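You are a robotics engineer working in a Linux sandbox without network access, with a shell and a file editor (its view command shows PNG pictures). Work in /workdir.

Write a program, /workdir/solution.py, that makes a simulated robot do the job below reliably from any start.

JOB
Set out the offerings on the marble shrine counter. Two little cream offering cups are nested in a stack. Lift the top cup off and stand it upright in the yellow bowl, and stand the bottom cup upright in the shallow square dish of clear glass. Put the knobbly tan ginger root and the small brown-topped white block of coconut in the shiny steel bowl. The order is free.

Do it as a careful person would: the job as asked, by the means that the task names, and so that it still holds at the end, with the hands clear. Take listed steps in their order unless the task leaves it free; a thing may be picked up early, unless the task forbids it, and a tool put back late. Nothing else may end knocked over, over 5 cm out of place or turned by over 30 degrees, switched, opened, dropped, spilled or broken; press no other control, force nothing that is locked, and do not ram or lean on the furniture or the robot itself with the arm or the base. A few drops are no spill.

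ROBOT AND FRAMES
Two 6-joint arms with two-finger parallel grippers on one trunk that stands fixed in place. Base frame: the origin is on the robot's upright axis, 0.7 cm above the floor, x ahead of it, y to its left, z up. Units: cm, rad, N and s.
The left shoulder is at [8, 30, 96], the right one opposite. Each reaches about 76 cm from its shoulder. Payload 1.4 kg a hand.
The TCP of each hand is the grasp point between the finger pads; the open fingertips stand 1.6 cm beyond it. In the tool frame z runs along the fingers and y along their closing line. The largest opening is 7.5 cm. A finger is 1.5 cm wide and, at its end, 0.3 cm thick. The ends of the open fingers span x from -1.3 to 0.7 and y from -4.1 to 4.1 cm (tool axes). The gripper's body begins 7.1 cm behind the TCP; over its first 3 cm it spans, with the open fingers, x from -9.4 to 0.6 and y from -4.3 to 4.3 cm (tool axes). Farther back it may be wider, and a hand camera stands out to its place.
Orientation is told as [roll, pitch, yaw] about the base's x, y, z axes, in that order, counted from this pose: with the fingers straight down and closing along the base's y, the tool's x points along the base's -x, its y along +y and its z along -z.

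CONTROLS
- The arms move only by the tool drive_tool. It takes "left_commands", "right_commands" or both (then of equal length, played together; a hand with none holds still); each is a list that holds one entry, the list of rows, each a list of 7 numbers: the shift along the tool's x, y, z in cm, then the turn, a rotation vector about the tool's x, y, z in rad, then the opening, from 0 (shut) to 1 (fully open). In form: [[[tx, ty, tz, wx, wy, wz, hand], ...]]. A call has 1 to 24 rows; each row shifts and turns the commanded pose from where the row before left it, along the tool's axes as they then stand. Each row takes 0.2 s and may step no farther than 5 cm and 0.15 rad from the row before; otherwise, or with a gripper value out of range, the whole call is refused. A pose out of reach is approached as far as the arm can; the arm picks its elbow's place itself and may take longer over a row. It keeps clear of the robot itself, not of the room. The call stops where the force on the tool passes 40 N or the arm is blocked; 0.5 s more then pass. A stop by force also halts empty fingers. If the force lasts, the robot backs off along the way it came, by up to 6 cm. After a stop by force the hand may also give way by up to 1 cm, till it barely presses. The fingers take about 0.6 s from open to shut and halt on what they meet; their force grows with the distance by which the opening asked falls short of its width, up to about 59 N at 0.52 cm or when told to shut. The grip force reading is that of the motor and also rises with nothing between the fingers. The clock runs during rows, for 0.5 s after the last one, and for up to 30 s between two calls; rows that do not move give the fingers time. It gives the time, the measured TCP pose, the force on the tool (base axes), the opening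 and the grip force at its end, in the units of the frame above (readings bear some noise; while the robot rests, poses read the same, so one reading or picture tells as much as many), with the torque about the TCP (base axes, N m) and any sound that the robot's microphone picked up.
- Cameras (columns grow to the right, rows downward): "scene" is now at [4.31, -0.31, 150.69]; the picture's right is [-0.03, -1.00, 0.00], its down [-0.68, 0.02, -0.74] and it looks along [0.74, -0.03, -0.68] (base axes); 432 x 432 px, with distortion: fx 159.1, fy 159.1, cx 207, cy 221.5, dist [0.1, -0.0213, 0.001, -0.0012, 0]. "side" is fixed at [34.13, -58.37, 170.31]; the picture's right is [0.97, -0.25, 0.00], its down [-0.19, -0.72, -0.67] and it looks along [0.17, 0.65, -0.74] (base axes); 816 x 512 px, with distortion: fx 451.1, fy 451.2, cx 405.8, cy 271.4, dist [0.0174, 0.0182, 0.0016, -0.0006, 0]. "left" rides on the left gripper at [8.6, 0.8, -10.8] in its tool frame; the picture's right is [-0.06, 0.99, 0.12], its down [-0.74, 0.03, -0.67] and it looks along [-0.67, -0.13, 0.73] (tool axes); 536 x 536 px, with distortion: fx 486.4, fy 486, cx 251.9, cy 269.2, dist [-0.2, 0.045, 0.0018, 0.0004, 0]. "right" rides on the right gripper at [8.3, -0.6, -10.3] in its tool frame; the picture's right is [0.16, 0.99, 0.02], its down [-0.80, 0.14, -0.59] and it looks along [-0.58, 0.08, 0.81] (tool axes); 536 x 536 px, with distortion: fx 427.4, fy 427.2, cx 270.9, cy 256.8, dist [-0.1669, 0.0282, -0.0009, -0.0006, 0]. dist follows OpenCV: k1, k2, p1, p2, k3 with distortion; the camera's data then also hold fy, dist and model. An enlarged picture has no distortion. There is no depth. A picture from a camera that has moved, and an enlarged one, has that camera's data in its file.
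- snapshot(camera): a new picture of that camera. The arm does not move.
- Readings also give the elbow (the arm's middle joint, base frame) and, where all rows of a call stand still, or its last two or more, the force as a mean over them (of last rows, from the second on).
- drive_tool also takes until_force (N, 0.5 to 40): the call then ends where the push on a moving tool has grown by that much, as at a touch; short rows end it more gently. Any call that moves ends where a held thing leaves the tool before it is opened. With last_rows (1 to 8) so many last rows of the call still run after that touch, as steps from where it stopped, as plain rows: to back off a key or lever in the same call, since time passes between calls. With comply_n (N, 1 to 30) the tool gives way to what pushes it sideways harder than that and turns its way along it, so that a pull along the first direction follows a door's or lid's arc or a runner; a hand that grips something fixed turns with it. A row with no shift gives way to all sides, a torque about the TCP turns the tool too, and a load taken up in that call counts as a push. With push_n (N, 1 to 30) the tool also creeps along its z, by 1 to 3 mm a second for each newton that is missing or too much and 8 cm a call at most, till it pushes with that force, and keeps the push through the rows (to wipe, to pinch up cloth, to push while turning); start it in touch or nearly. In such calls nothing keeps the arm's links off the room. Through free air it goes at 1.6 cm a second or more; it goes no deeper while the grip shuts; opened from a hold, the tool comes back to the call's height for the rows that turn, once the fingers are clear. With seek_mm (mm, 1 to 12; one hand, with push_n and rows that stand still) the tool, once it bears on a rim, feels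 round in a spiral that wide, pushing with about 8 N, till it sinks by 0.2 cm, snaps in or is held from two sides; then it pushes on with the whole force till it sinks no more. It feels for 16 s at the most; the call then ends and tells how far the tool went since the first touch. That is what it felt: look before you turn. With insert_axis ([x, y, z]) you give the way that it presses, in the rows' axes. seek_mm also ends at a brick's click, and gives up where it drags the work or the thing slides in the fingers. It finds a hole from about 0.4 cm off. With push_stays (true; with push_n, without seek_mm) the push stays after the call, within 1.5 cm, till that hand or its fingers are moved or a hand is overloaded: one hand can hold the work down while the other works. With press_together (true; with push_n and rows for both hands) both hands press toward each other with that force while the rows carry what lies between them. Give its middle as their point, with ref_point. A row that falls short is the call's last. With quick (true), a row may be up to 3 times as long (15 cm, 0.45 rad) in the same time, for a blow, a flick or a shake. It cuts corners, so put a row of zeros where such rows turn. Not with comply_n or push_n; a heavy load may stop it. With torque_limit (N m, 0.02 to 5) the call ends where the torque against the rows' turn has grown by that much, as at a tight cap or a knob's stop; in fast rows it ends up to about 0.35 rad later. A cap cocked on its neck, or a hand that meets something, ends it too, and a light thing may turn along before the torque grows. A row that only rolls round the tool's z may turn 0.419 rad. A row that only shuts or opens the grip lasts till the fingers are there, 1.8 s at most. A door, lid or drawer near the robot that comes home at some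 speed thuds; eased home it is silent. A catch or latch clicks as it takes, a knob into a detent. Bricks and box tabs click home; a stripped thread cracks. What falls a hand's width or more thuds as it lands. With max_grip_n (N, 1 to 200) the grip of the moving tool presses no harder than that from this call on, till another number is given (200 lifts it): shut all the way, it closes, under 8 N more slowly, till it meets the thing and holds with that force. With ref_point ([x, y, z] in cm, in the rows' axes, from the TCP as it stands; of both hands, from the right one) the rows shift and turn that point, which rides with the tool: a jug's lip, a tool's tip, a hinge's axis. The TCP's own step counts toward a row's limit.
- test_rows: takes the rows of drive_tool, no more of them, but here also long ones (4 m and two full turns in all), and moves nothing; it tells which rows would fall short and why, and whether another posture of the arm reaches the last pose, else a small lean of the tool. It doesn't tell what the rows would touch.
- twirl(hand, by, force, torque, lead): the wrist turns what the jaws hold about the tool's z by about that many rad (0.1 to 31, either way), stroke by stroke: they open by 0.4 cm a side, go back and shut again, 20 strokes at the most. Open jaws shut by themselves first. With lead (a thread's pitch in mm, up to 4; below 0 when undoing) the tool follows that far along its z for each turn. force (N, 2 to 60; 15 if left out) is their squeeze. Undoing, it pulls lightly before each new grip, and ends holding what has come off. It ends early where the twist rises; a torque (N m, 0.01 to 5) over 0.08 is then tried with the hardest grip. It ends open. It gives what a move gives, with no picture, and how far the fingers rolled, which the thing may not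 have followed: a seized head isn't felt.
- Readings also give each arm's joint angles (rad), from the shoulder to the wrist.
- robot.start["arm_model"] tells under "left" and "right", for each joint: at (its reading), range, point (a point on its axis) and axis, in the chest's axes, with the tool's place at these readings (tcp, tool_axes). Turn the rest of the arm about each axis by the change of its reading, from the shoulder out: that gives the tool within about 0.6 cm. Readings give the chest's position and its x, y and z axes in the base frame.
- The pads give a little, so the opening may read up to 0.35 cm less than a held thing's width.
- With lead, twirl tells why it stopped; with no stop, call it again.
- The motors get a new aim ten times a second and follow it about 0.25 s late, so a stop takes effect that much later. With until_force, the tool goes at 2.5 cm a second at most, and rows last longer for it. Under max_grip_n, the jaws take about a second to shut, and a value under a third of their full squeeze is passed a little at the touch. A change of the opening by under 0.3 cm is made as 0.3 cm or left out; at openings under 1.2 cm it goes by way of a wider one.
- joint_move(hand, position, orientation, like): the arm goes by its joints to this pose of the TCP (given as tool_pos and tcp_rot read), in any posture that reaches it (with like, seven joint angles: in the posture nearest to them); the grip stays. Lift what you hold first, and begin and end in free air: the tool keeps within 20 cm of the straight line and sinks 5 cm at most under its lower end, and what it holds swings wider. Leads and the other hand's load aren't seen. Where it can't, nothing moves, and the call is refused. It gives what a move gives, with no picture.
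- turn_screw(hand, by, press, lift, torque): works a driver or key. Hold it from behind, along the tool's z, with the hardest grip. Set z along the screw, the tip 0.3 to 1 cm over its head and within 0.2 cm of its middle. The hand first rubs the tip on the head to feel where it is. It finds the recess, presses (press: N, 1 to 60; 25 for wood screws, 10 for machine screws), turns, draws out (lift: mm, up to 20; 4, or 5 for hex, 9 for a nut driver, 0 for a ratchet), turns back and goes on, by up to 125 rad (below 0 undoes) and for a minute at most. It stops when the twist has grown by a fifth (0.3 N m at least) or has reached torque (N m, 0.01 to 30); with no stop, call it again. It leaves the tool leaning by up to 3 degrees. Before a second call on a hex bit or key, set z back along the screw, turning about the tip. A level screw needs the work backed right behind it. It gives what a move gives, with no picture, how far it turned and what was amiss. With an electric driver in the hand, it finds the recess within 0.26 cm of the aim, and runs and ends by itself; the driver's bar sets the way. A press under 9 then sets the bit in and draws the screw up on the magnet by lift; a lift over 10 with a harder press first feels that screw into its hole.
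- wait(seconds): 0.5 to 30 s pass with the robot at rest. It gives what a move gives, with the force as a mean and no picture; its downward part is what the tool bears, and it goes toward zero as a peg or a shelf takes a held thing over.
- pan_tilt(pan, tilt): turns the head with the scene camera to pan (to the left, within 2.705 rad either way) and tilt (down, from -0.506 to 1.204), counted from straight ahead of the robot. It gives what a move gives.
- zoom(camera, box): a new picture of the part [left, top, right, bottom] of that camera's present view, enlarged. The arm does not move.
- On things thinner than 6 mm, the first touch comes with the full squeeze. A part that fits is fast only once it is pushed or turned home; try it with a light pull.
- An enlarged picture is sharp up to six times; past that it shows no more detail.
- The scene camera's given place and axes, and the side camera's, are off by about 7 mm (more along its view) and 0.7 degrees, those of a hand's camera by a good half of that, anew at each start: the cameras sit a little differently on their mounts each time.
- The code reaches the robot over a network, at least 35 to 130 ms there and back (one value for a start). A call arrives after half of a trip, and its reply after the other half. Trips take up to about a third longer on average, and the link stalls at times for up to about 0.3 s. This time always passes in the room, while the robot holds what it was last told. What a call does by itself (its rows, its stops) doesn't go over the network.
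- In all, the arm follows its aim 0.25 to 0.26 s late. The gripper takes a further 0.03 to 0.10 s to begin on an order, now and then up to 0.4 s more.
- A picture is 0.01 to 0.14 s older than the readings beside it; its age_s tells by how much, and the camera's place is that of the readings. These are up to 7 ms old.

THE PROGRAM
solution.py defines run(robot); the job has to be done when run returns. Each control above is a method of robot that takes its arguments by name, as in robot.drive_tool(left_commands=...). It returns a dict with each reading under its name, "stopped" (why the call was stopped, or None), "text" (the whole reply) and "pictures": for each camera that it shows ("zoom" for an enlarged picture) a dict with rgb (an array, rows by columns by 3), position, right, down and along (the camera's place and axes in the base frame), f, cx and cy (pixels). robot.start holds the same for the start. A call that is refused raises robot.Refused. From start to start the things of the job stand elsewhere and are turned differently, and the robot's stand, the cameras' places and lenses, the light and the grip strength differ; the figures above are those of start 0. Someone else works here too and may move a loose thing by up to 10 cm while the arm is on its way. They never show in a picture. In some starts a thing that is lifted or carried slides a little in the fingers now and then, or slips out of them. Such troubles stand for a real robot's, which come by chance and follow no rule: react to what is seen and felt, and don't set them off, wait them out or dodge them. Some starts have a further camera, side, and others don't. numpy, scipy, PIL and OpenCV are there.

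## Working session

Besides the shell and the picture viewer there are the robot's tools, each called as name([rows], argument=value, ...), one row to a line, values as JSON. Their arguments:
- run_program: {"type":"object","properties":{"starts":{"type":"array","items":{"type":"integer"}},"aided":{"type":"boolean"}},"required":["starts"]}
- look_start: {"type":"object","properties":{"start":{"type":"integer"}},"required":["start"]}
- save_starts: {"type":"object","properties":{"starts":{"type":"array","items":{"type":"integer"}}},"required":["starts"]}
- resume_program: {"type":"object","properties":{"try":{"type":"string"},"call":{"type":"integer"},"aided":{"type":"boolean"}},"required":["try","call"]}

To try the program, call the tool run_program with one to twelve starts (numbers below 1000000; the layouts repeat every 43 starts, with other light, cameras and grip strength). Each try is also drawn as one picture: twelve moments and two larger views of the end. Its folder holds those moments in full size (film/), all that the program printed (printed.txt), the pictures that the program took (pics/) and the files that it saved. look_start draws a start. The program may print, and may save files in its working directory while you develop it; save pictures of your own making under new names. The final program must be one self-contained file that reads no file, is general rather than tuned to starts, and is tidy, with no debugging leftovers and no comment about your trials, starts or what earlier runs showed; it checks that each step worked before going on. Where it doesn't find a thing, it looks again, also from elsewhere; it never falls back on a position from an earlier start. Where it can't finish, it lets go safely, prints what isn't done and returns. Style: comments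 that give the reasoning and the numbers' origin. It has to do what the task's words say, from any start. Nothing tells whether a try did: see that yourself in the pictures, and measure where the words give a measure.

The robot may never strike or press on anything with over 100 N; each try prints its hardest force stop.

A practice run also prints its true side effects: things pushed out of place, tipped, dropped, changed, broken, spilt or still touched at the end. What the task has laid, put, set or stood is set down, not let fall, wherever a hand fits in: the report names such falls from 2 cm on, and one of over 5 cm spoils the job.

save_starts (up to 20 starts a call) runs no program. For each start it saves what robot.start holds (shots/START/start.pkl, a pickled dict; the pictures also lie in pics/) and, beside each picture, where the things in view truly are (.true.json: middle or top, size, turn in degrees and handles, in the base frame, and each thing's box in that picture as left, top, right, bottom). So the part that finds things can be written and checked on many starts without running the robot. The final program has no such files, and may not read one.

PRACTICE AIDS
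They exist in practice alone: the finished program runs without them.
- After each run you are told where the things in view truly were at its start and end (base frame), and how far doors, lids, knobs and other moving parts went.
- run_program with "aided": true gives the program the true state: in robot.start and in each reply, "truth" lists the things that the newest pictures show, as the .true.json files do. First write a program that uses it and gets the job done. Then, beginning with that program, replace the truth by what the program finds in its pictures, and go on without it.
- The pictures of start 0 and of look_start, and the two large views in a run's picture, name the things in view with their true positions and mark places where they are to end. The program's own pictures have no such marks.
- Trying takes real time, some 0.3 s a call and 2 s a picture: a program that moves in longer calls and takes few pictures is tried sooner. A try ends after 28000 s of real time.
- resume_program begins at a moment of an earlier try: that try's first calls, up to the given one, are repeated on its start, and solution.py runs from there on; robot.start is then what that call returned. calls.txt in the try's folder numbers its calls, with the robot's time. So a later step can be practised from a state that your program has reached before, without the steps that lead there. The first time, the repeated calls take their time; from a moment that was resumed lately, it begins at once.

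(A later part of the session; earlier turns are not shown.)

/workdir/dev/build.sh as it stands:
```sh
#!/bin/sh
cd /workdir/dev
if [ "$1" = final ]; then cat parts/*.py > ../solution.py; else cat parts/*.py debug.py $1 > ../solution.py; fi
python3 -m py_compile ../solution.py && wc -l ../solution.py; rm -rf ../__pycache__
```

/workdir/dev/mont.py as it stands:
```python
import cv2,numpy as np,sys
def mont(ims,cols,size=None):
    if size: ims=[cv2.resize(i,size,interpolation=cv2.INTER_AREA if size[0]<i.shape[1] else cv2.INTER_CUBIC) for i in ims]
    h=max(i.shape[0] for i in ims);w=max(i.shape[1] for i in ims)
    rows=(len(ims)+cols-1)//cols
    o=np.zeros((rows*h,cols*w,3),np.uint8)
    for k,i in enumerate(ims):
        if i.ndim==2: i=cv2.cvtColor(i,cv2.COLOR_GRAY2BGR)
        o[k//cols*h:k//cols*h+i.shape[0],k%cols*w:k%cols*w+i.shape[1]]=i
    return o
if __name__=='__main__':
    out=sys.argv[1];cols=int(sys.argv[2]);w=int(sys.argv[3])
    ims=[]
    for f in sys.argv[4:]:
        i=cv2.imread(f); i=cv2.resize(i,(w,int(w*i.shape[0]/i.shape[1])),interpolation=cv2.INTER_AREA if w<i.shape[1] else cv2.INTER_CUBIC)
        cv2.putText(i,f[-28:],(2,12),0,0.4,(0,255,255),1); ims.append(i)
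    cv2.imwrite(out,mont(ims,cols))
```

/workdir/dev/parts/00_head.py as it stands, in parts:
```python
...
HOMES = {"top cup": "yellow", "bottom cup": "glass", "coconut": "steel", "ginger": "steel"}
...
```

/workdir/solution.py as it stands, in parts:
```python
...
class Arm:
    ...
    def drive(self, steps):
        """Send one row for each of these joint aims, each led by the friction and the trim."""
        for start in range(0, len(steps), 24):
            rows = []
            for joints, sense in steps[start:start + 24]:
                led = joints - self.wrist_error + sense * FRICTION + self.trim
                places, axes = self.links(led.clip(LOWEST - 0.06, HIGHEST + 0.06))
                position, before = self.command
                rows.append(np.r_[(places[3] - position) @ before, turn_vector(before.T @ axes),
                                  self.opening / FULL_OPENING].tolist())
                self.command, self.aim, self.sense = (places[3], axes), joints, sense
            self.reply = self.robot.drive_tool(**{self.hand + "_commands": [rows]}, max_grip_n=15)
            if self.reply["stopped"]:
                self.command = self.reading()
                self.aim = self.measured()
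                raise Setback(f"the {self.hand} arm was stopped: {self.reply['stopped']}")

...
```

run_program(starts=[11,14,20,23,3,16,22,30,31,2,15,1], aided=true)

```text
start 11: the program ran to its end; ended at 46 s after 32 calls; force stops 0; side effects: offering cup is still touched; picture: runs/010_start11/film.png
truly, at the start (base frame, cm): offering cup middle [62.1, 1.3, 98.3], turned 176.0 degrees; yellow dish middle [73.9, -6.5, 98.4], turned -37.0 degrees; offering cup middle [62.1, 1.3, 97.1], turned 176.0 degrees; glass ashtray middle [63.5, -27.3, 96.6], turned -23.0 degrees; fresh ginger root middle [66.7, 35.8, 96.4], turned 118.0 degrees; weighing bowl middle [68.9, 14.9, 98.1], turned 90.0 degrees; dried coconut piece middle [61.2, 43.9, 96.1], turned 61.0 degrees; pagoda ornament middle [75.0, -47.0, 114.1], turned -141.0 degrees; incense bowl middle [70.9, 56.4, 99.9], turned -154.0 degrees; pagoda ornament middle [80.7, -23.2, 110.7], turned -174.0 degrees; pagoda ornament middle [82.4, 35.9, 106.9], turned -161.0 degrees
truly, at the end (base frame, cm): offering cup middle [62.2, 1.4, 103.2], turned 175.0 degrees; yellow dish middle [73.9, -6.5, 98.4], turned -37.0 degrees; offering cup middle [62.0, 1.2, 97.1], turned 174.0 degrees; glass ashtray middle [63.5, -27.3, 96.6], turned -23.0 degrees; fresh ginger root middle [66.7, 35.8, 96.4], turned 118.0 degrees; weighing bowl middle [68.9, 14.9, 98.1], turned 90.0 degrees; dried coconut piece middle [61.2, 43.9, 96.1], turned 61.0 degrees; pagoda ornament middle [80.7, -23.2, 110.7], turned -174.0 degrees; pagoda ornament middle [82.4, 35.9, 106.9], turned -161.0 degrees
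the yellow is out of reach

start 14: the program ran to its end; ended at 152 s after 122 calls; force stops 0; side effects: none; picture: runs/010_start14/film.png
truly, at the start (base frame, cm): offering cup middle [56.3, -2.1, 97.5], turned 176.0 degrees; yellow dish middle [71.9, -4.5, 97.6], turned 76.0 degrees; offering cup middle [56.3, -2.1, 96.3], turned 176.0 degrees; glass ashtray middle [57.3, -27.1, 95.7], turned -53.0 degrees; fresh ginger root middle [60.6, 22.9, 95.6], turned 90.0 degrees; weighing bowl middle [54.7, 8.9, 97.3], turned 172.0 degrees; dried coconut piece middle [59.1, 31.5, 95.3], turned -54.0 degrees; pagoda ornament middle [73.6, 36.0, 105.6], turned 133.0 degrees; incense bowl middle [65.6, 53.0, 99.0], turned 133.0 degrees
truly, at the end (base frame, cm): offering cup middle [71.9, -4.8, 96.7], turned -179.0 degrees; yellow dish middle [71.5, -4.3, 97.6], turned 74.0 degrees; offering cup middle [57.0, -27.1, 97.2], turned 148.0 degrees; glass ashtray middle [57.3, -27.1, 95.7], turned -53.0 degrees; fresh ginger root middle [56.1, 10.5, 96.3], turned 130.0 degrees; weighing bowl middle [54.8, 8.9, 97.3], turned 171.0 degrees; dried coconut piece middle [54.8, 7.8, 95.7], turned -37.0 degrees

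start 20: the program ran to its end; ended at 156 s after 122 calls; force stops 0; side effects: none; picture: runs/010_start20/film.png
truly, at the start (base frame, cm): offering cup middle [60.1, 2.0, 98.9], turned -174.0 degrees; yellow dish middle [73.0, -3.4, 99.0], turned 106.0 degrees; offering cup middle [60.1, 2.0, 97.7], turned -174.0 degrees; glass ashtray middle [60.2, -28.7, 97.2], turned 72.0 degrees; fresh ginger root middle [62.4, 37.5, 97.0], turned 153.0 degrees; weighing bowl middle [56.9, 16.4, 98.7], turned -112.0 degrees; dried coconut piece middle [53.7, 38.6, 96.7], turned 8.0 degrees; incense bowl middle [58.0, 59.2, 100.4], turned 148.0 degrees; pagoda ornament middle [79.3, -15.5, 110.9], turned -179.0 degrees
truly, at the end (base frame, cm): offering cup middle [73.4, -3.4, 98.1], turned 175.0 degrees; yellow dish middle [73.0, -3.3, 99.0], turned 106.0 degrees; offering cup middle [60.9, -28.8, 98.6], turned 155.0 degrees; glass ashtray middle [60.2, -28.7, 97.2], turned 72.0 degrees; fresh ginger root middle [57.3, 14.4, 97.5], turned -174.0 degrees; weighing bowl middle [56.9, 16.4, 98.7], turned -112.0 degrees; dried coconut piece middle [57.0, 17.8, 97.1], turned -2.0 degrees

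start 23: the program ran to its end; ended at 167 s after 127 calls; force stops 0; side effects: none; picture: runs/010_start23/film.png
truly, at the start (base frame, cm): offering cup middle [60.3, -0.5, 98.7], turned -177.0 degrees; yellow dish middle [73.5, -3.8, 98.8], turned 17.0 degrees; offering cup middle [60.3, -0.5, 97.5], turned -177.0 degrees; glass ashtray middle [64.1, -26.9, 97.0], turned 60.0 degrees; fresh ginger root middle [61.5, 37.1, 96.8], turned -91.0 degrees; weighing bowl middle [71.3, 12.4, 98.5], turned -103.0 degrees; dried coconut piece middle [63.6, 24.8, 96.5], turned -162.0 degrees; incense bowl middle [62.3, 55.8, 100.3], turned -162.0 degrees; pagoda ornament middle [77.5, 40.8, 107.2], turned 145.0 degrees; pagoda ornament middle [79.4, -19.2, 111.7], turned 176.0 degrees
truly, at the end (base frame, cm): offering cup middle [72.2, -5.2, 97.9], turned 174.0 degrees; yellow dish middle [73.5, -3.9, 98.8], turned 17.0 degrees; offering cup middle [64.1, -27.0, 98.4], turned 158.0 degrees; glass ashtray middle [64.1, -26.9, 97.0], turned 60.0 degrees; fresh ginger root middle [71.8, 12.0, 98.8], turned -108.0 degrees; weighing bowl middle [71.2, 12.3, 98.5], turned -104.0 degrees; dried coconut piece middle [71.8, 12.7, 96.9], turned 174.0 degrees

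start 3: the program ran to its end; ended at 43 s after 28 calls; force stops 0; side effects: offering cup tipped; offering cup was dropped, not set down; offering cup was let fall 8 cm into its place; picture: runs/010_start3/film.png
truly, at the start (base frame, cm): offering cup middle [54.7, -7.7, 98.7], turned 174.0 degrees; yellow dish middle [70.0, -16.8, 98.8], turned -178.0 degrees; offering cup middle [54.7, -7.7, 97.6], turned 174.0 degrees; glass ashtray middle [55.9, -40.5, 97.1], turned 48.0 degrees; fresh ginger root middle [65.2, 19.7, 96.9], turned 154.0 degrees; weighing bowl middle [71.5, 2.4, 98.5], turned -32.0 degrees; dried coconut piece middle [54.5, 26.9, 96.6], turned -176.0 degrees; incense bowl middle [64.4, 48.0, 100.3], turned 135.0 degrees; pagoda ornament middle [78.3, 22.2, 107.0], turned -180.0 degrees; pagoda ornament middle [72.3, -34.8, 111.7], turned -150.0 degrees
truly, at the end (base frame, cm): offering cup middle [70.8, -15.7, 98.4], turned 143.0 degrees; yellow dish middle [70.4, -16.6, 98.8], turned -177.0 degrees; offering cup middle [54.8, -7.6, 97.6], turned 174.0 degrees; glass ashtray middle [55.9, -40.5, 97.1], turned 48.0 degrees; fresh ginger root middle [65.2, 19.7, 96.9], turned 154.0 degrees; weighing bowl middle [71.5, 2.4, 98.5], turned -32.0 degrees; dried coconut piece middle [54.5, 26.9, 96.6], turned -176.0 degrees; pagoda ornament middle [72.3, -34.8, 111.7], turned -150.0 degrees; pagoda ornament middle [78.3, 22.2, 107.0], turned -180.0 degrees
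the right arm was stopped: stopped in row 7 (right hand): the held thing left the tool; the commanded pose is now the measured one

start 16: the program ran to its end; ended at 191 s after 133 calls; force stops 0; side effects: fresh ginger root was let fall 3 cm into its place; picture: runs/010_start16/film.png
truly, at the start (base frame, cm): offering cup middle [59.3, -8.9, 97.0], turned 177.0 degrees; yellow dish middle [59.3, -21.7, 97.1], turned -94.0 degrees; offering cup middle [59.3, -8.9, 95.8], turned 177.0 degrees; glass ashtray middle [55.6, -41.8, 95.3], turned 64.0 degrees; fresh ginger root middle [56.6, 16.1, 95.1], turned 82.0 degrees; weighing bowl middle [75.8, 10.7, 96.8], turned -40.0 degrees; dried coconut piece middle [63.5, 36.1, 94.8], turned 144.0 degrees; incense bowl middle [68.0, 48.5, 98.5], turned 170.0 degrees; pagoda ornament middle [72.9, -32.2, 109.4], turned 179.0 degrees; pagoda ornament middle [78.5, 32.3, 106.4], turned 131.0 degrees
truly, at the end (base frame, cm): offering cup middle [59.4, -21.6, 96.2], turned 164.0 degrees; yellow dish middle [59.3, -21.7, 97.1], turned -94.0 degrees; offering cup middle [55.4, -41.9, 96.7], turned 141.0 degrees; glass ashtray middle [55.6, -41.8, 95.3], turned 64.0 degrees; fresh ginger root middle [74.2, 12.8, 95.7], turned -142.0 degrees; weighing bowl middle [75.6, 11.3, 96.8], turned -41.0 degrees; dried coconut piece middle [75.3, 10.1, 95.2], turned 28.0 degrees

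start 22: the program ran to its end; ended at 169 s after 127 calls; force stops 0; side effects: none; picture: runs/010_start22/film.png
truly, at the start (base frame, cm): offering cup middle [63.8, -3.9, 98.0], turned -179.0 degrees; yellow dish middle [69.3, -14.7, 98.1], turned 91.0 degrees; offering cup middle [63.8, -3.9, 96.9], turned -179.0 degrees; glass ashtray middle [64.4, -32.4, 96.4], turned -95.0 degrees; fresh ginger root middle [61.5, 19.3, 96.2], turned -170.0 degrees; weighing bowl middle [76.3, 12.2, 97.9], turned -111.0 degrees; dried coconut piece middle [63.5, 27.2, 95.9], turned 131.0 degrees; incense bowl middle [66.9, 52.0, 99.6], turned 171.0 degrees; pagoda ornament middle [77.7, 38.7, 108.1], turned -171.0 degrees; pagoda ornament middle [80.7, -28.7, 109.7], turned -175.0 degrees
truly, at the end (base frame, cm): offering cup middle [69.3, -14.8, 97.3], turned 171.0 degrees; yellow dish middle [69.2, -14.8, 98.1], turned 92.0 degrees; offering cup middle [65.2, -32.9, 97.8], turned 154.0 degrees; glass ashtray middle [64.4, -32.4, 96.4], turned -95.0 degrees; fresh ginger root middle [73.7, 14.7, 99.4], turned 149.0 degrees; weighing bowl middle [76.0, 12.9, 97.9], turned -106.0 degrees; dried coconut piece middle [75.5, 13.9, 96.9], turned 176.0 degrees

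start 30: the program ran to its end; ended at 167 s after 122 calls; force stops 0; side effects: none; picture: runs/010_start30/film.png
truly, at the start (base frame, cm): offering cup middle [56.6, -9.3, 97.2], turned 175.0 degrees; yellow dish middle [54.1, -28.7, 97.2], turned -20.0 degrees; offering cup middle [56.6, -9.3, 96.0], turned 175.0 degrees; glass ashtray middle [54.0, -42.9, 95.4], turned 84.0 degrees; fresh ginger root middle [53.7, 20.0, 95.3], turned -174.0 degrees; weighing bowl middle [71.2, 5.0, 97.0], turned -85.0 degrees; dried coconut piece middle [63.5, 25.0, 95.0], turned 2.0 degrees; incense bowl middle [65.5, 47.9, 98.7], turned 146.0 degrees; pagoda ornament middle [77.2, 30.4, 105.7], turned -178.0 degrees; pagoda ornament middle [68.2, -32.4, 108.4], turned -155.0 degrees
truly, at the end (base frame, cm): offering cup middle [54.6, -28.6, 96.4], turned 112.0 degrees; yellow dish middle [54.1, -28.7, 97.2], turned -20.0 degrees; offering cup middle [54.0, -42.6, 96.8], turned 135.0 degrees; glass ashtray middle [54.0, -42.9, 95.4], turned 84.0 degrees; fresh ginger root middle [70.0, 3.0, 95.8], turned 166.0 degrees; weighing bowl middle [70.8, 5.1, 97.0], turned -81.0 degrees; dried coconut piece middle [71.8, 5.5, 95.4], turned -30.0 degrees

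start 31: the program ran to its end; ended at 172 s after 122 calls; force stops 0; side effects: none; picture: runs/010_start31/film.png
truly, at the start (base frame, cm): offering cup middle [52.7, 31.8, 97.5], turned -140.0 degrees; yellow dish middle [62.9, 23.4, 97.6], turned 62.0 degrees; offering cup middle [52.7, 31.8, 96.3], turned -140.0 degrees; glass ashtray middle [74.4, 9.1, 95.7], turned 152.0 degrees; fresh ginger root middle [42.6, 59.4, 95.6], turned 144.0 degrees; weighing bowl middle [48.4, 46.8, 97.3], turned 29.0 degrees; dried coconut piece middle [32.1, 71.2, 95.3], turned 64.0 degrees; incense bowl middle [21.2, 79.0, 99.1], turned -133.0 degrees; pagoda ornament middle [43.6, 75.4, 105.8], turned -133.0 degrees
truly, at the end (base frame, cm): offering cup middle [62.9, 23.3, 96.7], turned -150.0 degrees; yellow dish middle [62.9, 23.4, 97.6], turned 62.0 degrees; offering cup middle [73.4, 9.4, 97.2], turned -160.0 degrees; glass ashtray middle [74.4, 9.1, 95.7], turned 152.0 degrees; fresh ginger root middle [47.9, 48.2, 96.0], turned 168.0 degrees; weighing bowl middle [48.4, 46.9, 97.3], turned 29.0 degrees; dried coconut piece middle [48.9, 45.5, 95.7], turned 17.0 degrees

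start 2: the program ran to its end; ended at 182 s after 133 calls; force stops 0; side effects: none; picture: runs/010_start2/film.png
truly, at the start (base frame, cm): offering cup middle [51.8, 31.6, 98.5], turned -137.0 degrees; yellow dish middle [60.4, 23.0, 98.6], turned -44.0 degrees; offering cup middle [51.8, 31.6, 97.4], turned -137.0 degrees; glass ashtray middle [67.9, 9.5, 96.9], turned -74.0 degrees; fresh ginger root middle [42.6, 58.4, 96.7], turned 66.0 degrees; weighing bowl middle [56.7, 47.0, 98.4], turned 113.0 degrees; dried coconut piece middle [25.6, 68.1, 96.4], turned -7.0 degrees; incense bowl middle [16.9, 77.5, 100.1], turned -173.0 degrees; pagoda ornament middle [35.9, 75.0, 108.4], turned -149.0 degrees; pagoda ornament middle [16.2, 98.0, 104.6], turned -112.0 degrees
truly, at the end (base frame, cm): offering cup middle [60.6, 22.6, 97.8], turned -150.0 degrees; yellow dish middle [60.4, 23.0, 98.6], turned -44.0 degrees; offering cup middle [68.2, 9.6, 98.3], turned -160.0 degrees; glass ashtray middle [67.9, 9.5, 96.9], turned -74.0 degrees; fresh ginger root middle [56.8, 45.4, 98.7], turned -9.0 degrees; weighing bowl middle [56.7, 47.0, 98.4], turned 113.0 degrees; dried coconut piece middle [56.7, 46.9, 96.8], turned -70.0 degrees

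start 15: the program ran to its end; ended at 150 s after 107 calls; force stops 0; side effects: none; picture: runs/010_start15/film.png
truly, at the start (base frame, cm): offering cup middle [31.3, -57.2, 98.0], turned 128.0 degrees; yellow dish middle [36.5, -66.3, 98.1], turned 21.0 degrees; offering cup middle [31.3, -57.2, 96.8], turned 128.0 degrees; glass ashtray middle [9.0, -82.6, 96.4], turned 5.0 degrees; fresh ginger root middle [52.4, -42.8, 96.1], turned 146.0 degrees; weighing bowl middle [48.8, -54.1, 97.8], turned 116.0 degrees; dried coconut piece middle [62.1, -46.0, 95.8], turned 126.0 degrees; pagoda ornament middle [28.7, -81.8, 110.4], turned 153.0 degrees
truly, at the end (base frame, cm): offering cup middle [36.3, -66.1, 97.2], turned 130.0 degrees; yellow dish middle [36.5, -66.3, 98.1], turned 21.0 degrees; offering cup middle [23.6, -60.0, 96.8], turned 133.0 degrees; glass ashtray middle [9.0, -82.6, 96.4], turned 5.0 degrees; fresh ginger root middle [48.1, -52.2, 98.1], turned 105.0 degrees; weighing bowl middle [48.8, -54.1, 97.8], turned 116.0 degrees; dried coconut piece middle [49.5, -54.5, 96.2], turned 148.0 degrees
the bottom cup isn't where it was

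start 1: the program ran to its end; ended at 149 s after 112 calls; force stops 0; side effects: none; picture: runs/010_start1/film.png
truly, at the start (base frame, cm): offering cup middle [46.5, -0.7, 98.3], turned 174.0 degrees; yellow dish middle [43.0, -13.4, 98.3], turned 143.0 degrees; offering cup middle [46.5, -0.7, 97.1], turned 174.0 degrees; glass ashtray middle [49.1, -34.7, 96.5], turned -109.0 degrees; fresh ginger root middle [60.2, 27.3, 96.4], turned -120.0 degrees; weighing bowl middle [55.7, 10.6, 98.1], turned -8.0 degrees; dried coconut piece middle [51.1, 29.1, 96.1], turned 101.0 degrees; offering vase middle [42.5, -72.1, 103.6], turned 168.0 degrees; pagoda ornament middle [57.6, -50.5, 114.5], turned 155.0 degrees; incense bowl middle [58.3, 54.0, 99.8], turned -157.0 degrees; pagoda ornament middle [68.5, 39.4, 107.1], turned 139.0 degrees; pagoda ornament middle [61.2, -22.3, 111.4], turned 145.0 degrees
truly, at the end (base frame, cm): offering cup middle [42.9, -13.3, 97.5], turned 162.0 degrees; yellow dish middle [43.0, -13.4, 98.3], turned 143.0 degrees; offering cup middle [44.0, 7.4, 97.1], turned 173.0 degrees; glass ashtray middle [49.1, -34.7, 96.5], turned -109.0 degrees; fresh ginger root middle [56.3, 11.6, 98.4], turned 149.0 degrees; weighing bowl middle [55.7, 10.6, 98.1], turned -8.0 degrees; dried coconut piece middle [55.9, 10.6, 96.5], turned 159.0 degrees; pagoda ornament middle [61.2, -22.3, 111.4], turned 145.0 degrees
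the bottom cup isn't where it was
```

```bash
cd /workdir/runs/010_start3; cat log.txt | cut -c1-220; cat calls.txt | tail -12 | cut -c1-200; ls . film pics; python3 ../../dev/mont.py ../../dev/m.png 3 1500 $(ls h*.jpg | tail -6)
```

```text
  8    9.6 survey z 95.2 front 47.3 back 85.6 | yellow [ 70.  -17.2  95.2] 0.81 | steel [71.6  2.  95.2] 0.74 | glass [ 56.2 -41.1  95.2] 0.58 | coconut [55.  26.5 95.2] 0.72 | ginger [65.7 19.5 95.2] 0.93 | top cup [55.
  8    9.6 transfer left stack reach 60 none 0.1s
  8    9.6 transfer right stack reach 52 1.32 grasp 0.10 yaw 24 tilt 58 4.70 land yaw 11 tilt 55 fall 0.07 0.2s
 10   19.5   look r reg [-1.23 -0.76 -0.24] [-2.85  1.13  1.64]
 10   19.5   confirm top cup 0.62 [-0.11 -0.06  0.02]
 10   19.5 transfer right stack reach 52 2.23 grasp 0.10 yaw 24 tilt 58 4.70 land yaw 11 tilt 58 fall 0.25 0.2s
 12   22.4   look r reg [-1.22 -0.89 -0.36] [-2.87  1.14  1.55]
 12   22.4   confirm top cup 0.70 [ 0.06  0.05 -0.02]
 15   25.7   settle [-0.01 -0.04 -0.07] trim [-4  1 -3 -1  0 -3] F [-3.4, -2.1, -2.1]
 16   25.7   look r reg [-1.29 -0.84 -0.42] [-2.87  1.1   1.5 ]
 16   25.7   confirm top cup 0.65 [ 0.14  0.05 -0.04]
 17   28.5   grip 0.00 -> 4.60 14.30
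 21   31.6   settle [ 0.06  0.04 -0.07] trim [ -2 -13  -6 -23   2   3] F [0.0, 1.2, -3.7]
 23   35.2   look r reg [-1.28 -0.83 -0.44] [-2.76  1.08  1.43] held [ 1.48 -0.    1.71] lean 5 0.40
 23   35.2    part 0.57 [-0.05  0.08 -0.01]
 23   35.2    part 0.07 [-0.42 -0.14 -0.17]
 25   37.2   look r reg [-1.22 -0.8  -0.45] [-2.75  0.97  1.55] held [1.68 0.03 1.61] lean 3 0.81
 27   39.5   look r NOREG [-1.22 -0.8  -0.45] [-2.75  0.97  1.55] held [1.7  0.01 1.62] lean 8 0.82
 27   39.5   confirm yellow 0.70 [-0.13  0.71 -0.05]
 28   43.2 STOPPED stopped in row 7 (right hand): the held thing left the tool; the commanded pose is now the measured one
 28   43.2 NOTE heard thud
 28   43.2 TRUTH moved yellow [70.0, -16.8, 98.8] [70.4, -16.6, 98.8]
 28   43.2 PRINT the right arm was stopped: stopped in row 7 (right hand): the held thing left the tool; the commanded pose is now the measured one
 28   43.2 end cpu 8.85
17 28.5 s drive_tool
18 29.3 s drive_tool
19 30.1 s drive_tool
20 30.8 s drive_tool
21 31.6 s drive_tool
22 35.2 s wait
23 35.3 s snapshot
24 37.2 s drive_tool
25 37.3 s snapshot
26 39.5 s drive_tool
27 39.6 s snapshot
28 43.2 s drive_tool
.:
calls.txt
film
film.png
h010.jpg
h012.jpg
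h016.jpg
h023.jpg
h025.jpg
h027.jpg
joints.pkl
log.txt
pics
printed.txt
s008.jpg
solution.py
tiles008.pkl

film:
00_0s.png
01_10s.png
02_10s.png
03_10s.png
04_20s.png
05_25s.png
06_25s.png
07_30s.png
08_35s.png
09_43s.png
10_43s.png
11_43s.png

pics:
000_left.json
000_left.png
000_right.json
000_right.png
000_scene.json
000_scene.png
000_side.json
000_side.png
004_scene.json
004_scene.png
005_zoom.json
005_zoom.png
006_zoom.json
006_zoom.png
007_zoom.json
007_zoom.png
008_zoom.json
008_zoom.png
009_zoom.json
009_zoom.png
012_right.json
012_right.png
014_right.json
014_right.png
019_right.json
019_right.png
028_right.json
028_right.png
030_right.json
030_right.png
032_right.json
032_right.png
```

View /workdir/dev/m.png

```text
read_image /workdir/dev/m.png failed: ret.returncode=1, ret.stderr=b'convert: the picture is 4500x3000 pixels; each side may be at most 4096\n'
```

View /workdir/runs/010_start3/film.png

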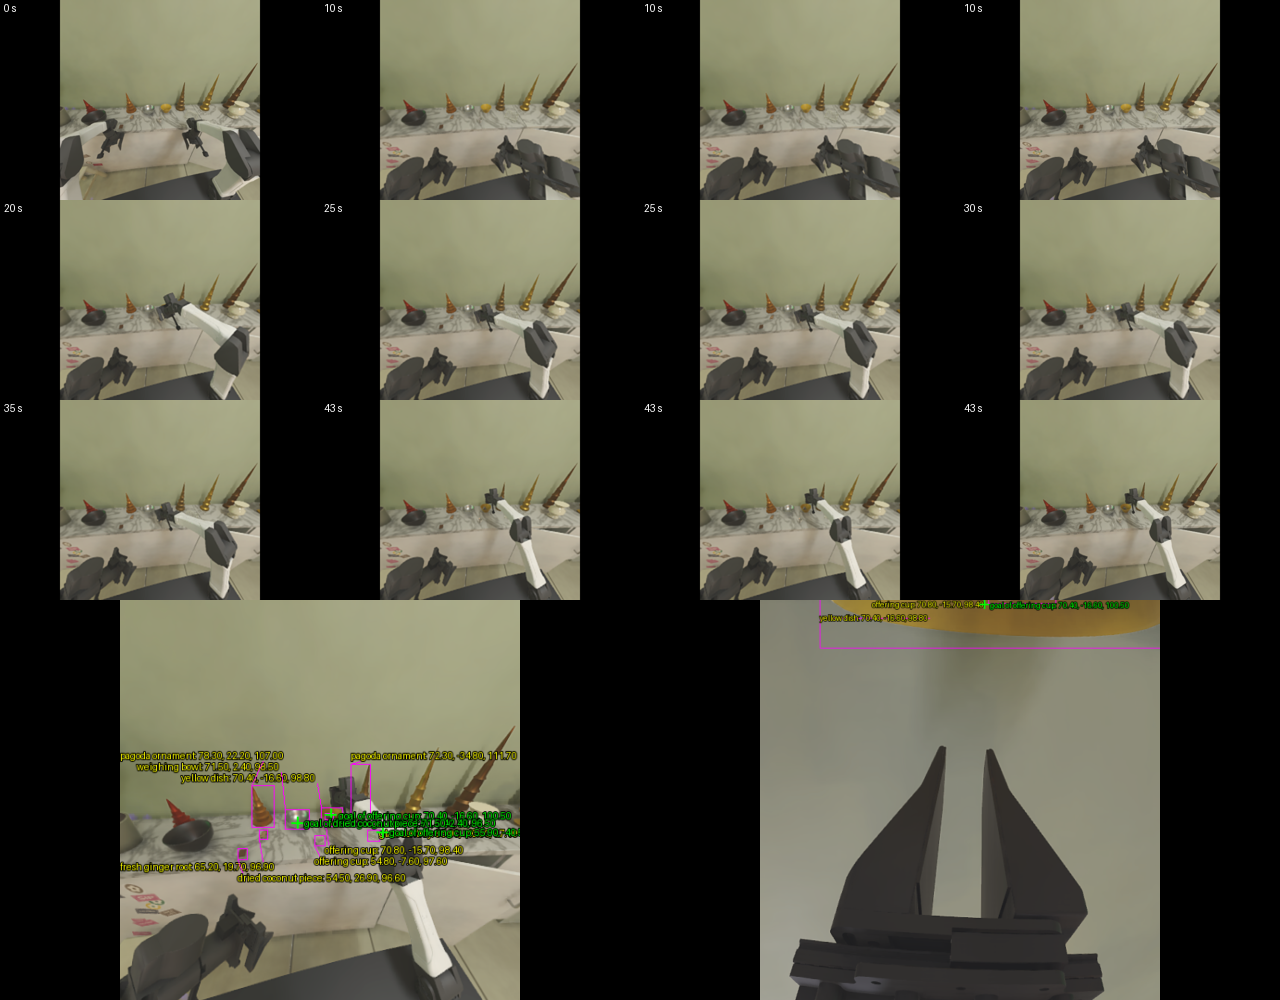

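```bash
cd /workdir/runs/010_start3; cat ../../dev/mont.py; python3 ../../dev/mont.py ../../dev/m.png 4 400 h016.jpg h023.jpg h025.jpg h027.jpg; cat printed.txt
```

```text
import cv2,numpy as np,sys
def mont(ims,cols,size=None):
    if size: ims=[cv2.resize(i,size,interpolation=cv2.INTER_AREA if size[0]<i.shape[1] else cv2.INTER_CUBIC) for i in ims]
    h=max(i.shape[0] for i in ims);w=max(i.shape[1] for i in ims)
    rows=(len(ims)+cols-1)//cols
    o=np.zeros((rows*h,cols*w,3),np.uint8)
    for k,i in enumerate(ims):
        if i.ndim==2: i=cv2.cvtColor(i,cv2.COLOR_GRAY2BGR)
        o[k//cols*h:k//cols*h+i.shape[0],k%cols*w:k%cols*w+i.shape[1]]=i
    return o
if __name__=='__main__':
    out=sys.argv[1];cols=int(sys.argv[2]);w=int(sys.argv[3])
    ims=[]
    for f in sys.argv[4:]:
        i=cv2.imread(f); i=cv2.resize(i,(w,int(w*i.shape[0]/i.shape[1])),interpolation=cv2.INTER_AREA if w<i.shape[1] else cv2.INTER_CUBIC)
        cv2.putText(i,f[-28:],(2,12),0,0.4,(0,255,255),1); ims.append(i)
    cv2.imwrite(out,mont(ims,cols))
the right arm was stopped: stopped in row 7 (right hand): the held thing left the tool; the commanded pose is now the measured one
```

View /workdir/dev/m.png

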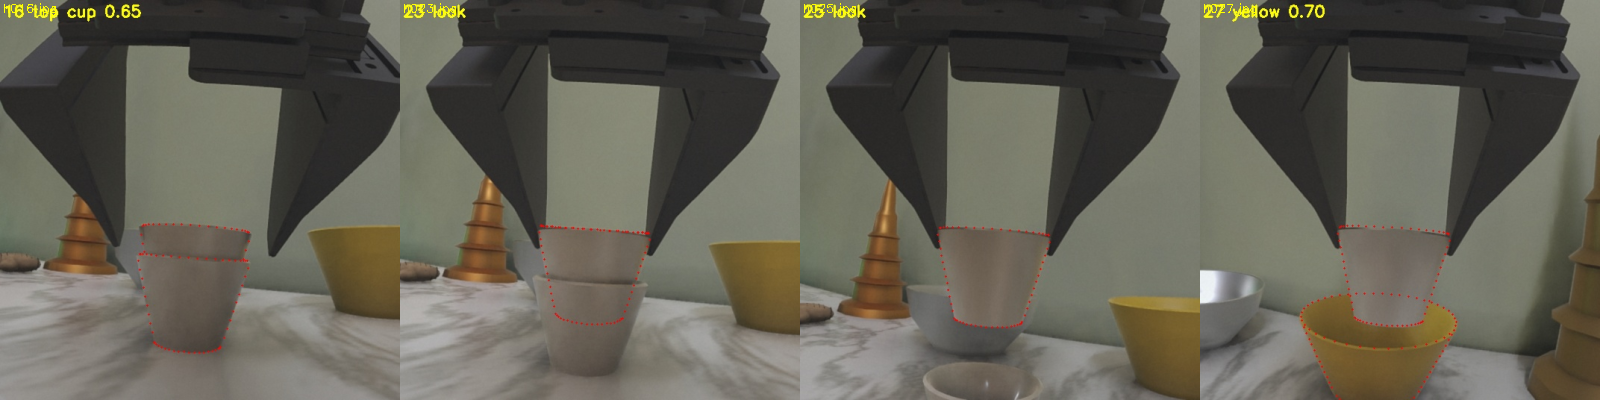

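```bash
cd /workdir/runs; for d in 009_* 010_*; do echo "$d: $(grep -E 'held|grip' $d/log.txt | sed -E 's/.*held \[([^]]*)\] lean ([0-9]+).*/(\1|\2)/; s/.*grip 0.00 -> ([0-9.]+) .*/\nG\1/; s/.*grip ([0-9.]+) ->.*/o\1/' | tr -s ' ' | tr '\n' ' ' | sed 's/G/\n  G/g')"; done | cut -c1-200
```

```text
009_start43:  
  G4.70 ( 1.66 -0. 1.53|1) (1.48 0. 1.76|0) ( 1.47 -0.05 1.7 |14) ( 1.39 -0.04 1.79|4) o5.70  
  G4.70 (0.68 0.05 2.29|1) (0.65 0.06 2.35|1) (0.67 0.1 2.34|0) o5.70  
  G3.98 (0.67 0.13 0.85|1) (0.52 0.11 1.01|9) (0.5 0.05 1.07|2) o4.98  
  G2.65 (0.09 0.4 0.99|4) (-0.13 0.16 1.14|7) (-0.39 0.1 1.45|7) o3.65 
009_start44:  
  G4.54 (1.33 0.01 2.35|0) (1.29 0. 2.41|0) ( 1.21 -0.04 2.45|1) ( 1.24 -0.06 2.48|7) ( 1.21 -0.05 2.52|5) o5.54  
  G4.61 ( 0.57 -0.01 2.25|0) ( 0.49 -0.01 2.25|0) ( 0.5 -0.01 2.27|0) o5.54  
  G2.81 (0.32 0.05 1.25|5) (0.43 0.09 1.12|1) (0.43 0.13 1.16|4) o3.81  
  G2.74 (-0.4 0.31 1.25|0) (-0.45 0.27 1.38|6) (-0.56 0.2 1.49|4) o3.74 
009_start47:  
  G4.68 (0.99 0.01 2.44|1) (0.96 0.01 2.48|1) ( 0.92 -0.05 2.49|1) ( 0.96 -0. 2.5 |1) ( 0.97 -0.02 2.46|0) o5.68  
  G4.68 ( 0.87 -0.02 2.25|1) ( 0.84 -0.02 2.27|0) (0.85 0.05 2.32|1) o5.68  
  G2.84 ( 0.29 -0.02 0.81|1) ( 0.52 -0.01 0.6 |6) ( 0.42 -0. 0.69|5) o3.82  
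  G5.88 ( 0.38 -0.04 1.22|2) ( 0.36 -0.07 1.26|2) (0.28 0. 1.39|12) o6.88 
009_start50:  
  G4.48 (1.8 0.17 1.22|6) (1.74 0.06 1.29|6) (1.78 0.02 1.26|7) (1.86 0.02 1.14|6) (1.7 0.02 1.57|10) o5.48  
  G4.51 (0.88 0.07 2.04|1) (0.87 0.06 1.99|4) (0.85 0.06 2.04|1) o5.50  
  G2.78 ( 0.49 -0.06 1.31|1) ( 0.57 -0.02 1.28|3) (0.55 0.08 1.28|5) o3.78  
  G5.86 ( 0.31 -0.02 1.1 |0) (0.24 0.01 1.18|1) (0.25 0.03 1.18|7) o6.86 
010_start1:  
  G4.60 (1.15 0.08 2.39|0) (1.16 0.07 2.38|0) (1.1 0.02 2.43|1) (1.1 0.03 2.51|8) (1.05 0.01 2.56|6) o5.60  
  G2.85 (0.27 0.13 1.05|5) (0.31 0.03 1.06|1) (0.23 0.07 1.17|6) o3.83  
  G2.68 (0.37 0.28 1.17|1) (0.4 0.27 1.19|10) (0.21 0.31 1.62|6) o3.64 
010_start11:  
  G4.52 ( 1.62 -0.03 1.3 |10) (1.59 0.04 1.31|10) ( 1.76 -0.01 1.25|8) 
010_start14:  
  G4.50 (1.72 0.01 1.56|0) (1.7 0.05 1.47|3) (1.71 0.05 1.46|11) (1.67 0.04 1.54|11) o5.50  
  G4.50 ( 0.88 -0.01 2.45|1) ( 0.89 -0. 2.49|0) ( 0.92 -0.02 2.42|1) o5.50  
  G2.81 (0.29 0.09 0.98|3) (0.44 0.1 0.89|1) (0.5 0.11 0.81|4) o3.81  
  G5.87 (0.03 0.02 1.02|1) (0.04 0.04 1.02|4) (0.02 0.03 1.04|2) o6.87 
010_start15:  
  G4.47 ( 1.19 -0.14 2.33|1) ( 0.98 -0.03 2.6 |1) ( 0.97 -0.05 2.65|0) ( 0.98 -0.05 2.63|0) ( 0.97 -0.02 2.67|0) o5.47  
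  G2.82 ( 0.21 -0.08 0.66|1) ( 0.51 -0.18 0.48|11) ( 0.79 -0.13 0.67|6) o3.82  
  G2.67 (-0.16 0.09 1.2 |1) (-0.17 0.37 1.4 |1) (-0.2 0.37 1.38|5) o3.67 
010_start16:  
  G4.65 ( 1.25 -0.01 2.22|0) (0.44 0.13 2. |14) (1.17 0.03 2.37|2) ( 1.11 -0.02 2.41|1) ( 1.11 -0.06 2.4 |1) o5.67  
  G4.67 (0.83 0.04 2.2 |0) (0.81 0.02 2.19|1) (0.81 0.04 2.21|1) o5.67  
  G3.98 ( 0.59 -0.03 1.35|2) (0.74 0.06 1.14|3) (0.84 0.05 0.85|23) o4.98  
  G2.67 (0.18 0.17 1. |4) (0.1 0.13 1.06|8) (0.01 0.1 1.16|15) o3.67 
010_start2:  
  G4.52 ( 1.34 -0.06 2.43|0) ( 1.33 -0.04 2.39|1) ( 1.33 -0.04 2.38|1) ( 1.37 -0.05 2.36|2) o5.45  
  G4.52 ( 1.36 -0.05 1.4 |1) ( 1.52 -0.16 1.62|2) ( 1.43 -0.13 1.53|5) o5.49  
  G4.02 ( 0.46 -0.2 0.8 |4) (0.65 0.03 0.6 |5) (0.61 0.08 0.59|1) o5.02  
  G2.65 (-0.23 -0.02 1.68|0) (-0.29 -0. 1.76|5) (-0.26 0.01 1.66|5) o3.65 
010_start20:  
  G4.66 ( 1.57 -0.01 1.39|0) (1.42 0. 1.55|1) ( 1.46 -0.05 1.56|12) ( 1.42 -0.05 1.6 |10) o5.66  
  G4.66 ( 1. -0.05 1.55|1) ( 0.96 -0.01 1.69|11) ( 0.99 -0.04 1.58|0) o5.66  
  G2.83 (0.41 0.11 1.01|0) (0.35 0.13 1.08|0) (0.35 0.14 1.07|1) o3.83  
  G2.68 (0.29 0.25 1.54|1) (0.19 0.21 1.67|5) (0.29 0.23 1.58|0) o3.68 
010_start22:  
  G4.68 (1.6 0.08 1.54|4) (1.56 0.04 1.59|4) (1.48 0.04 1.91|1) ( 1.56 -0.01 1.81|4) (1.46 0. 1.88|4) o5.68  
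  G4.68 (0.96 0.02 1.6 |1) ( 1.1 -0.03 1.59|7) (1. 0.01 1.6 |2) o5.68  
  G2.81 (0.66 0.05 0.78|2) (0.75 0.08 0.66|1) (0.87 0.13 0.5 |23) o3.81  
  G2.65 (-0.07 0.3 1.04|1) (-0.13 0.3 1.08|9) (-0.45 0.27 1.46|11) o3.65 
010_start23:  
  G4.64 (1.87 0.17 1.67|0) (1.78 0.03 1.68|0) (1.8 0.06 1.67|10) (1.72 0.04 1.75|13) o5.64  
  G4.67 ( 1.12 -0.03 1.63|2) (1.08 0.06 1.66|9) (1.1 0.02 1.6 |1) o5.67  
  G2.81 (0.13 0.08 0.95|1) (0.23 0.09 0.79|6) (0.21 0.1 0.82|17) o3.81  
  G5.89 ( 0.07 -0.02 1.07|0) (0.09 0.02 1.07|8) (0.08 0. 1.1 |13) o6.89 
010_start3:  
  G4.60 ( 1.48 -0. 1.71|5) (1.68 0.03 1.61|3) (1.7 0.01 1.62|8)  28 43.2 STOPPED stopped in row 7 (right hand): the held thing left the tool; the commanded pose is now the measured one  28 43.2 PRINT 
010_start30:  
  G4.64 ( 0.92 -0.08 2.35|0) ( 0.92 -0.07 2.43|1) ( 0.72 -0.18 2.84|5) ( 0.73 -0.2 2.75|1) o5.45  
  G4.64 (0.82 0.05 2.26|0) ( 0.82 -0.04 2.29|1) (0.76 0. 2.31|1) o5.60  
  G2.81 (0.38 0.12 0.98|0) (0.42 0.07 0.82|0) (0.63 0.07 1.15|22) o3.81  
  G2.70 (-0.01 0.05 1.38|1) (-0.14 0.16 1.71|2) (-0.25 0.12 1.77|22) o3.70 
010_start31:  
  G4.48 ( 1.1 -0.03 2.45|0) (1.08 0. 2.49|0) (1.07 0.08 2.45|0) (1.08 0.03 2.42|3) o5.48  
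  G4.51 ( 1.3 -0.03 1.56|1) ( 1.32 -0.01 1.44|10) ( 1.26 -0.05 1.44|3) o5.51  
  G2.85 ( 0.37 -0.03 0.93|0) (0.31 0.11 0.97|4) (0.24 0.07 1.04|4) o3.85  
  G2.70 (-0.07 0.35 1.27|5) (-0.09 0.35 1.23|1) (-0.14 0.34 1.34|0) o3.70 
```

```bash
cd /workdir/dev; sh build.sh; sed -i 's/max_grip_n=15/max_grip_n=45/' ../solution.py; grep -n max_grip ../solution.py
```

```text
1340 ../solution.py
817:            self.reply = self.robot.drive_tool(**{self.hand + "_commands": [rows]}, max_grip_n=45)
```

run_program(starts=[3,30], aided=true)

```text
start 3: the program ran to its end; ended at 145 s after 112 calls; force stops 0; side effects: none; picture: runs/011_start3/film.png
truly, at the start (base frame, cm): offering cup middle [54.7, -7.7, 98.7], turned 174.0 degrees; yellow dish middle [70.0, -16.8, 98.8], turned -178.0 degrees; offering cup middle [54.7, -7.7, 97.6], turned 174.0 degrees; glass ashtray middle [55.9, -40.5, 97.1], turned 48.0 degrees; fresh ginger root middle [65.2, 19.7, 96.9], turned 154.0 degrees; weighing bowl middle [71.5, 2.4, 98.5], turned -32.0 degrees; dried coconut piece middle [54.5, 26.9, 96.6], turned -176.0 degrees; incense bowl middle [64.4, 48.0, 100.3], turned 135.0 degrees; pagoda ornament middle [78.3, 22.2, 107.0], turned -180.0 degrees; pagoda ornament middle [72.3, -34.8, 111.7], turned -150.0 degrees
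truly, at the end (base frame, cm): offering cup middle [70.6, -17.1, 98.0], turned 162.0 degrees; yellow dish middle [69.9, -16.9, 98.8], turned -178.0 degrees; offering cup middle [55.7, -13.2, 97.6], turned 174.0 degrees; glass ashtray middle [55.9, -40.5, 97.1], turned 48.0 degrees; fresh ginger root middle [69.3, 4.0, 97.6], turned -121.0 degrees; weighing bowl middle [71.1, 3.0, 98.5], turned -34.0 degrees; dried coconut piece middle [72.3, 2.8, 97.0], turned 153.0 degrees
the bottom cup isn't where it was

start 30: the program ran to its end; ended at 163 s after 122 calls; force stops 0; side effects: none; picture: runs/011_start30/film.png
truly, at the start (base frame, cm): offering cup middle [56.6, -9.3, 97.2], turned 175.0 degrees; yellow dish middle [54.1, -28.7, 97.2], turned -20.0 degrees; offering cup middle [56.6, -9.3, 96.0], turned 175.0 degrees; glass ashtray middle [54.0, -42.9, 95.4], turned 84.0 degrees; fresh ginger root middle [53.7, 20.0, 95.3], turned -174.0 degrees; weighing bowl middle [71.2, 5.0, 97.0], turned -85.0 degrees; dried coconut piece middle [63.5, 25.0, 95.0], turned 2.0 degrees; incense bowl middle [65.5, 47.9, 98.7], turned 146.0 degrees; pagoda ornament middle [77.2, 30.4, 105.7], turned -178.0 degrees; pagoda ornament middle [68.2, -32.4, 108.4], turned -155.0 degrees
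truly, at the end (base frame, cm): offering cup middle [54.1, -28.6, 96.4], turned 154.0 degrees; yellow dish middle [54.1, -28.7, 97.2], turned -20.0 degrees; offering cup middle [53.8, -42.8, 96.8], turned 138.0 degrees; glass ashtray middle [54.0, -42.9, 95.4], turned 84.0 degrees; fresh ginger root middle [69.1, 5.3, 97.3], turned 156.0 degrees; weighing bowl middle [70.8, 4.9, 97.0], turned -82.0 degrees; dried coconut piece middle [70.2, 5.5, 95.4], turned -62.0 degrees
```

```bash
cd /workdir/runs; cat > ../dev/held.sh <<'E'
for d in "$@"; do echo "$d: $(grep -E 'held \[|grip' $d/log.txt | sed -E 's/.*held \[([^]]*)\] lean ([0-9]+).*/(\1|\2)/; s/.*grip 0.00 -> ([0-9.]+) .*/G\1/; s/.*grip ([0-9.]+) ->.*/o\1/' | tr -s ' ' | tr '\n' ' ' | sed 's/G/\n  G/g')"; done | cut -c1-200
E
sh ../dev/held.sh 011_*; grep -E "grip|TRUTH|settle" 011_start3/log.txt | cut -c1-150
```

```text
011_start3: 
  G4.56 (1.59 0.05 1.5 |5) (1.71 0.02 1.31|6) ( 1.76 -0.02 1.28|5) (1.73 0.03 1.31|15) o5.54 
  G2.77 (0.48 0.25 0.9 |1) (0.54 0.07 0.79|9) (0.48 0.09 0.9 |13) o3.77 
  G2.68 (-0.14 0.26 1.13|0) (-0.06 0.3 1.07|2) (-0.12 0.07 1.08|20) o3.68 
011_start30: 
  G4.60 ( 0.99 -0.04 2.26|0) ( 0.98 -0.05 2.27|0) ( 0.93 -0.01 2.32|0) ( 0.99 -0.16 2.26|0) ( 0.98 -0.06 2.24|1) o5.60 
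  G4.60 (0.85 0.02 2.14|1) ( 0.85 -0.03 2.14|1) ( 0.84 -0.01 2.15|0) o5.60 
  G2.77 (0.4 0.07 1.11|0) (0.47 0.01 0.87|1) (0.52 0.05 0.69|22) o3.77 
  G2.74 (-0.16 0.08 1.27|1) (-0.34 0.21 1.62|1) (-0.48 0.16 1.67|22) o3.74 
 17   29.2   settle [0.09 0.01 0.03] trim [-3  3 -8  0  4 -2] F [-4.3, -1.7, -2.1]
 19   31.3   grip 0.00 -> 4.56 44.30
 23   34.5   settle [ 0.03 -0.08 -0.19] trim [ -6  -6  -5 -17   6  -3] F [-2.6, 0.2, -1.6]
 34   49.2   settle [-0.14 -0.03 -0.09] trim [ -3 -10  -4  -5  -1   1] F [-9.9, -1.8, -4.9]
 36   51.0   settle [ 0.1   0.14 -0.39] trim [-4 11 -8 -3  0  0] F [-2.5, -0.4, -0.8]
 38   52.2   grip 5.54 -> 5.55 0.20
 61   85.7   settle [-0.06 -0.08 -0.02] trim [ 2  5  0 -4 -3  4] F [0.6, 0.1, 2.9]
 63   87.8   grip 0.00 -> 2.77 41.50
 70   97.5   settle [ 0.14  0.06 -0.13] trim [ 2  5  0 -4 -3  4] F [-14.1, 4.5, -3.7]
 71   98.5 TRUTH moved steel [71.5, 2.4, 98.5] [71.3, 2.7, 98.9]
 72   99.3   settle [ 0.07  0.07 -0.39] trim [  1 -14  15 -10  -3  -1] F [5.7, -2.5, 0.6]
 74  100.6   grip 3.77 -> 3.78 0.00
 90  121.4   settle [-0.04 -0.05 -0.07] trim [-4 10 -2  0  2  0] F [-3.9, 0.2, 1.0]
 92  123.6   grip 0.00 -> 2.68 44.40
101  134.4   settle [ 0.03  0.18 -0.4 ] trim [  4 -15   8 -11  -3   1] F [-5.9, 2.4, -3.8]
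103  136.2   settle [-0.03 -0.05  0.38] trim [ 0 -4 -3  1 -2  0] F [-1.5, 1.5, -0.7]
105  137.5   grip 3.68 -> 3.69 0.00
```

```bash
cd /workdir/dev; cat > x2.py <<'E'

for _k in ("bottom cup","coconut","ginger"): del HOMES[_k]
E
sh build.sh x2.py
```

```text
1342 ../solution.py
```

run_program(starts=[3], aided=true)

```text
start 3: the program ran to its end; ended at 57 s after 42 calls; force stops 0; side effects: none; picture: runs/012_start3/film.png
truly, at the start (base frame, cm): offering cup middle [54.7, -7.7, 98.7], turned 174.0 degrees; yellow dish middle [70.0, -16.8, 98.8], turned -178.0 degrees; offering cup middle [54.7, -7.7, 97.6], turned 174.0 degrees; glass ashtray middle [55.9, -40.5, 97.1], turned 48.0 degrees; fresh ginger root middle [65.2, 19.7, 96.9], turned 154.0 degrees; weighing bowl middle [71.5, 2.4, 98.5], turned -32.0 degrees; dried coconut piece middle [54.5, 26.9, 96.6], turned -176.0 degrees; incense bowl middle [64.4, 48.0, 100.3], turned 135.0 degrees; pagoda ornament middle [78.3, 22.2, 107.0], turned -180.0 degrees; pagoda ornament middle [72.3, -34.8, 111.7], turned -150.0 degrees
truly, at the end (base frame, cm): offering cup middle [71.0, -17.3, 98.0], turned 161.0 degrees; yellow dish middle [70.0, -16.8, 98.8], turned -178.0 degrees; offering cup middle [54.6, -7.8, 97.6], turned 174.0 degrees; glass ashtray middle [55.9, -40.5, 97.1], turned 48.0 degrees; fresh ginger root middle [65.2, 19.7, 96.9], turned 154.0 degrees; weighing bowl middle [71.5, 2.4, 98.5], turned -32.0 degrees; dried coconut piece middle [54.5, 26.9, 96.6], turned -176.0 degrees
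```

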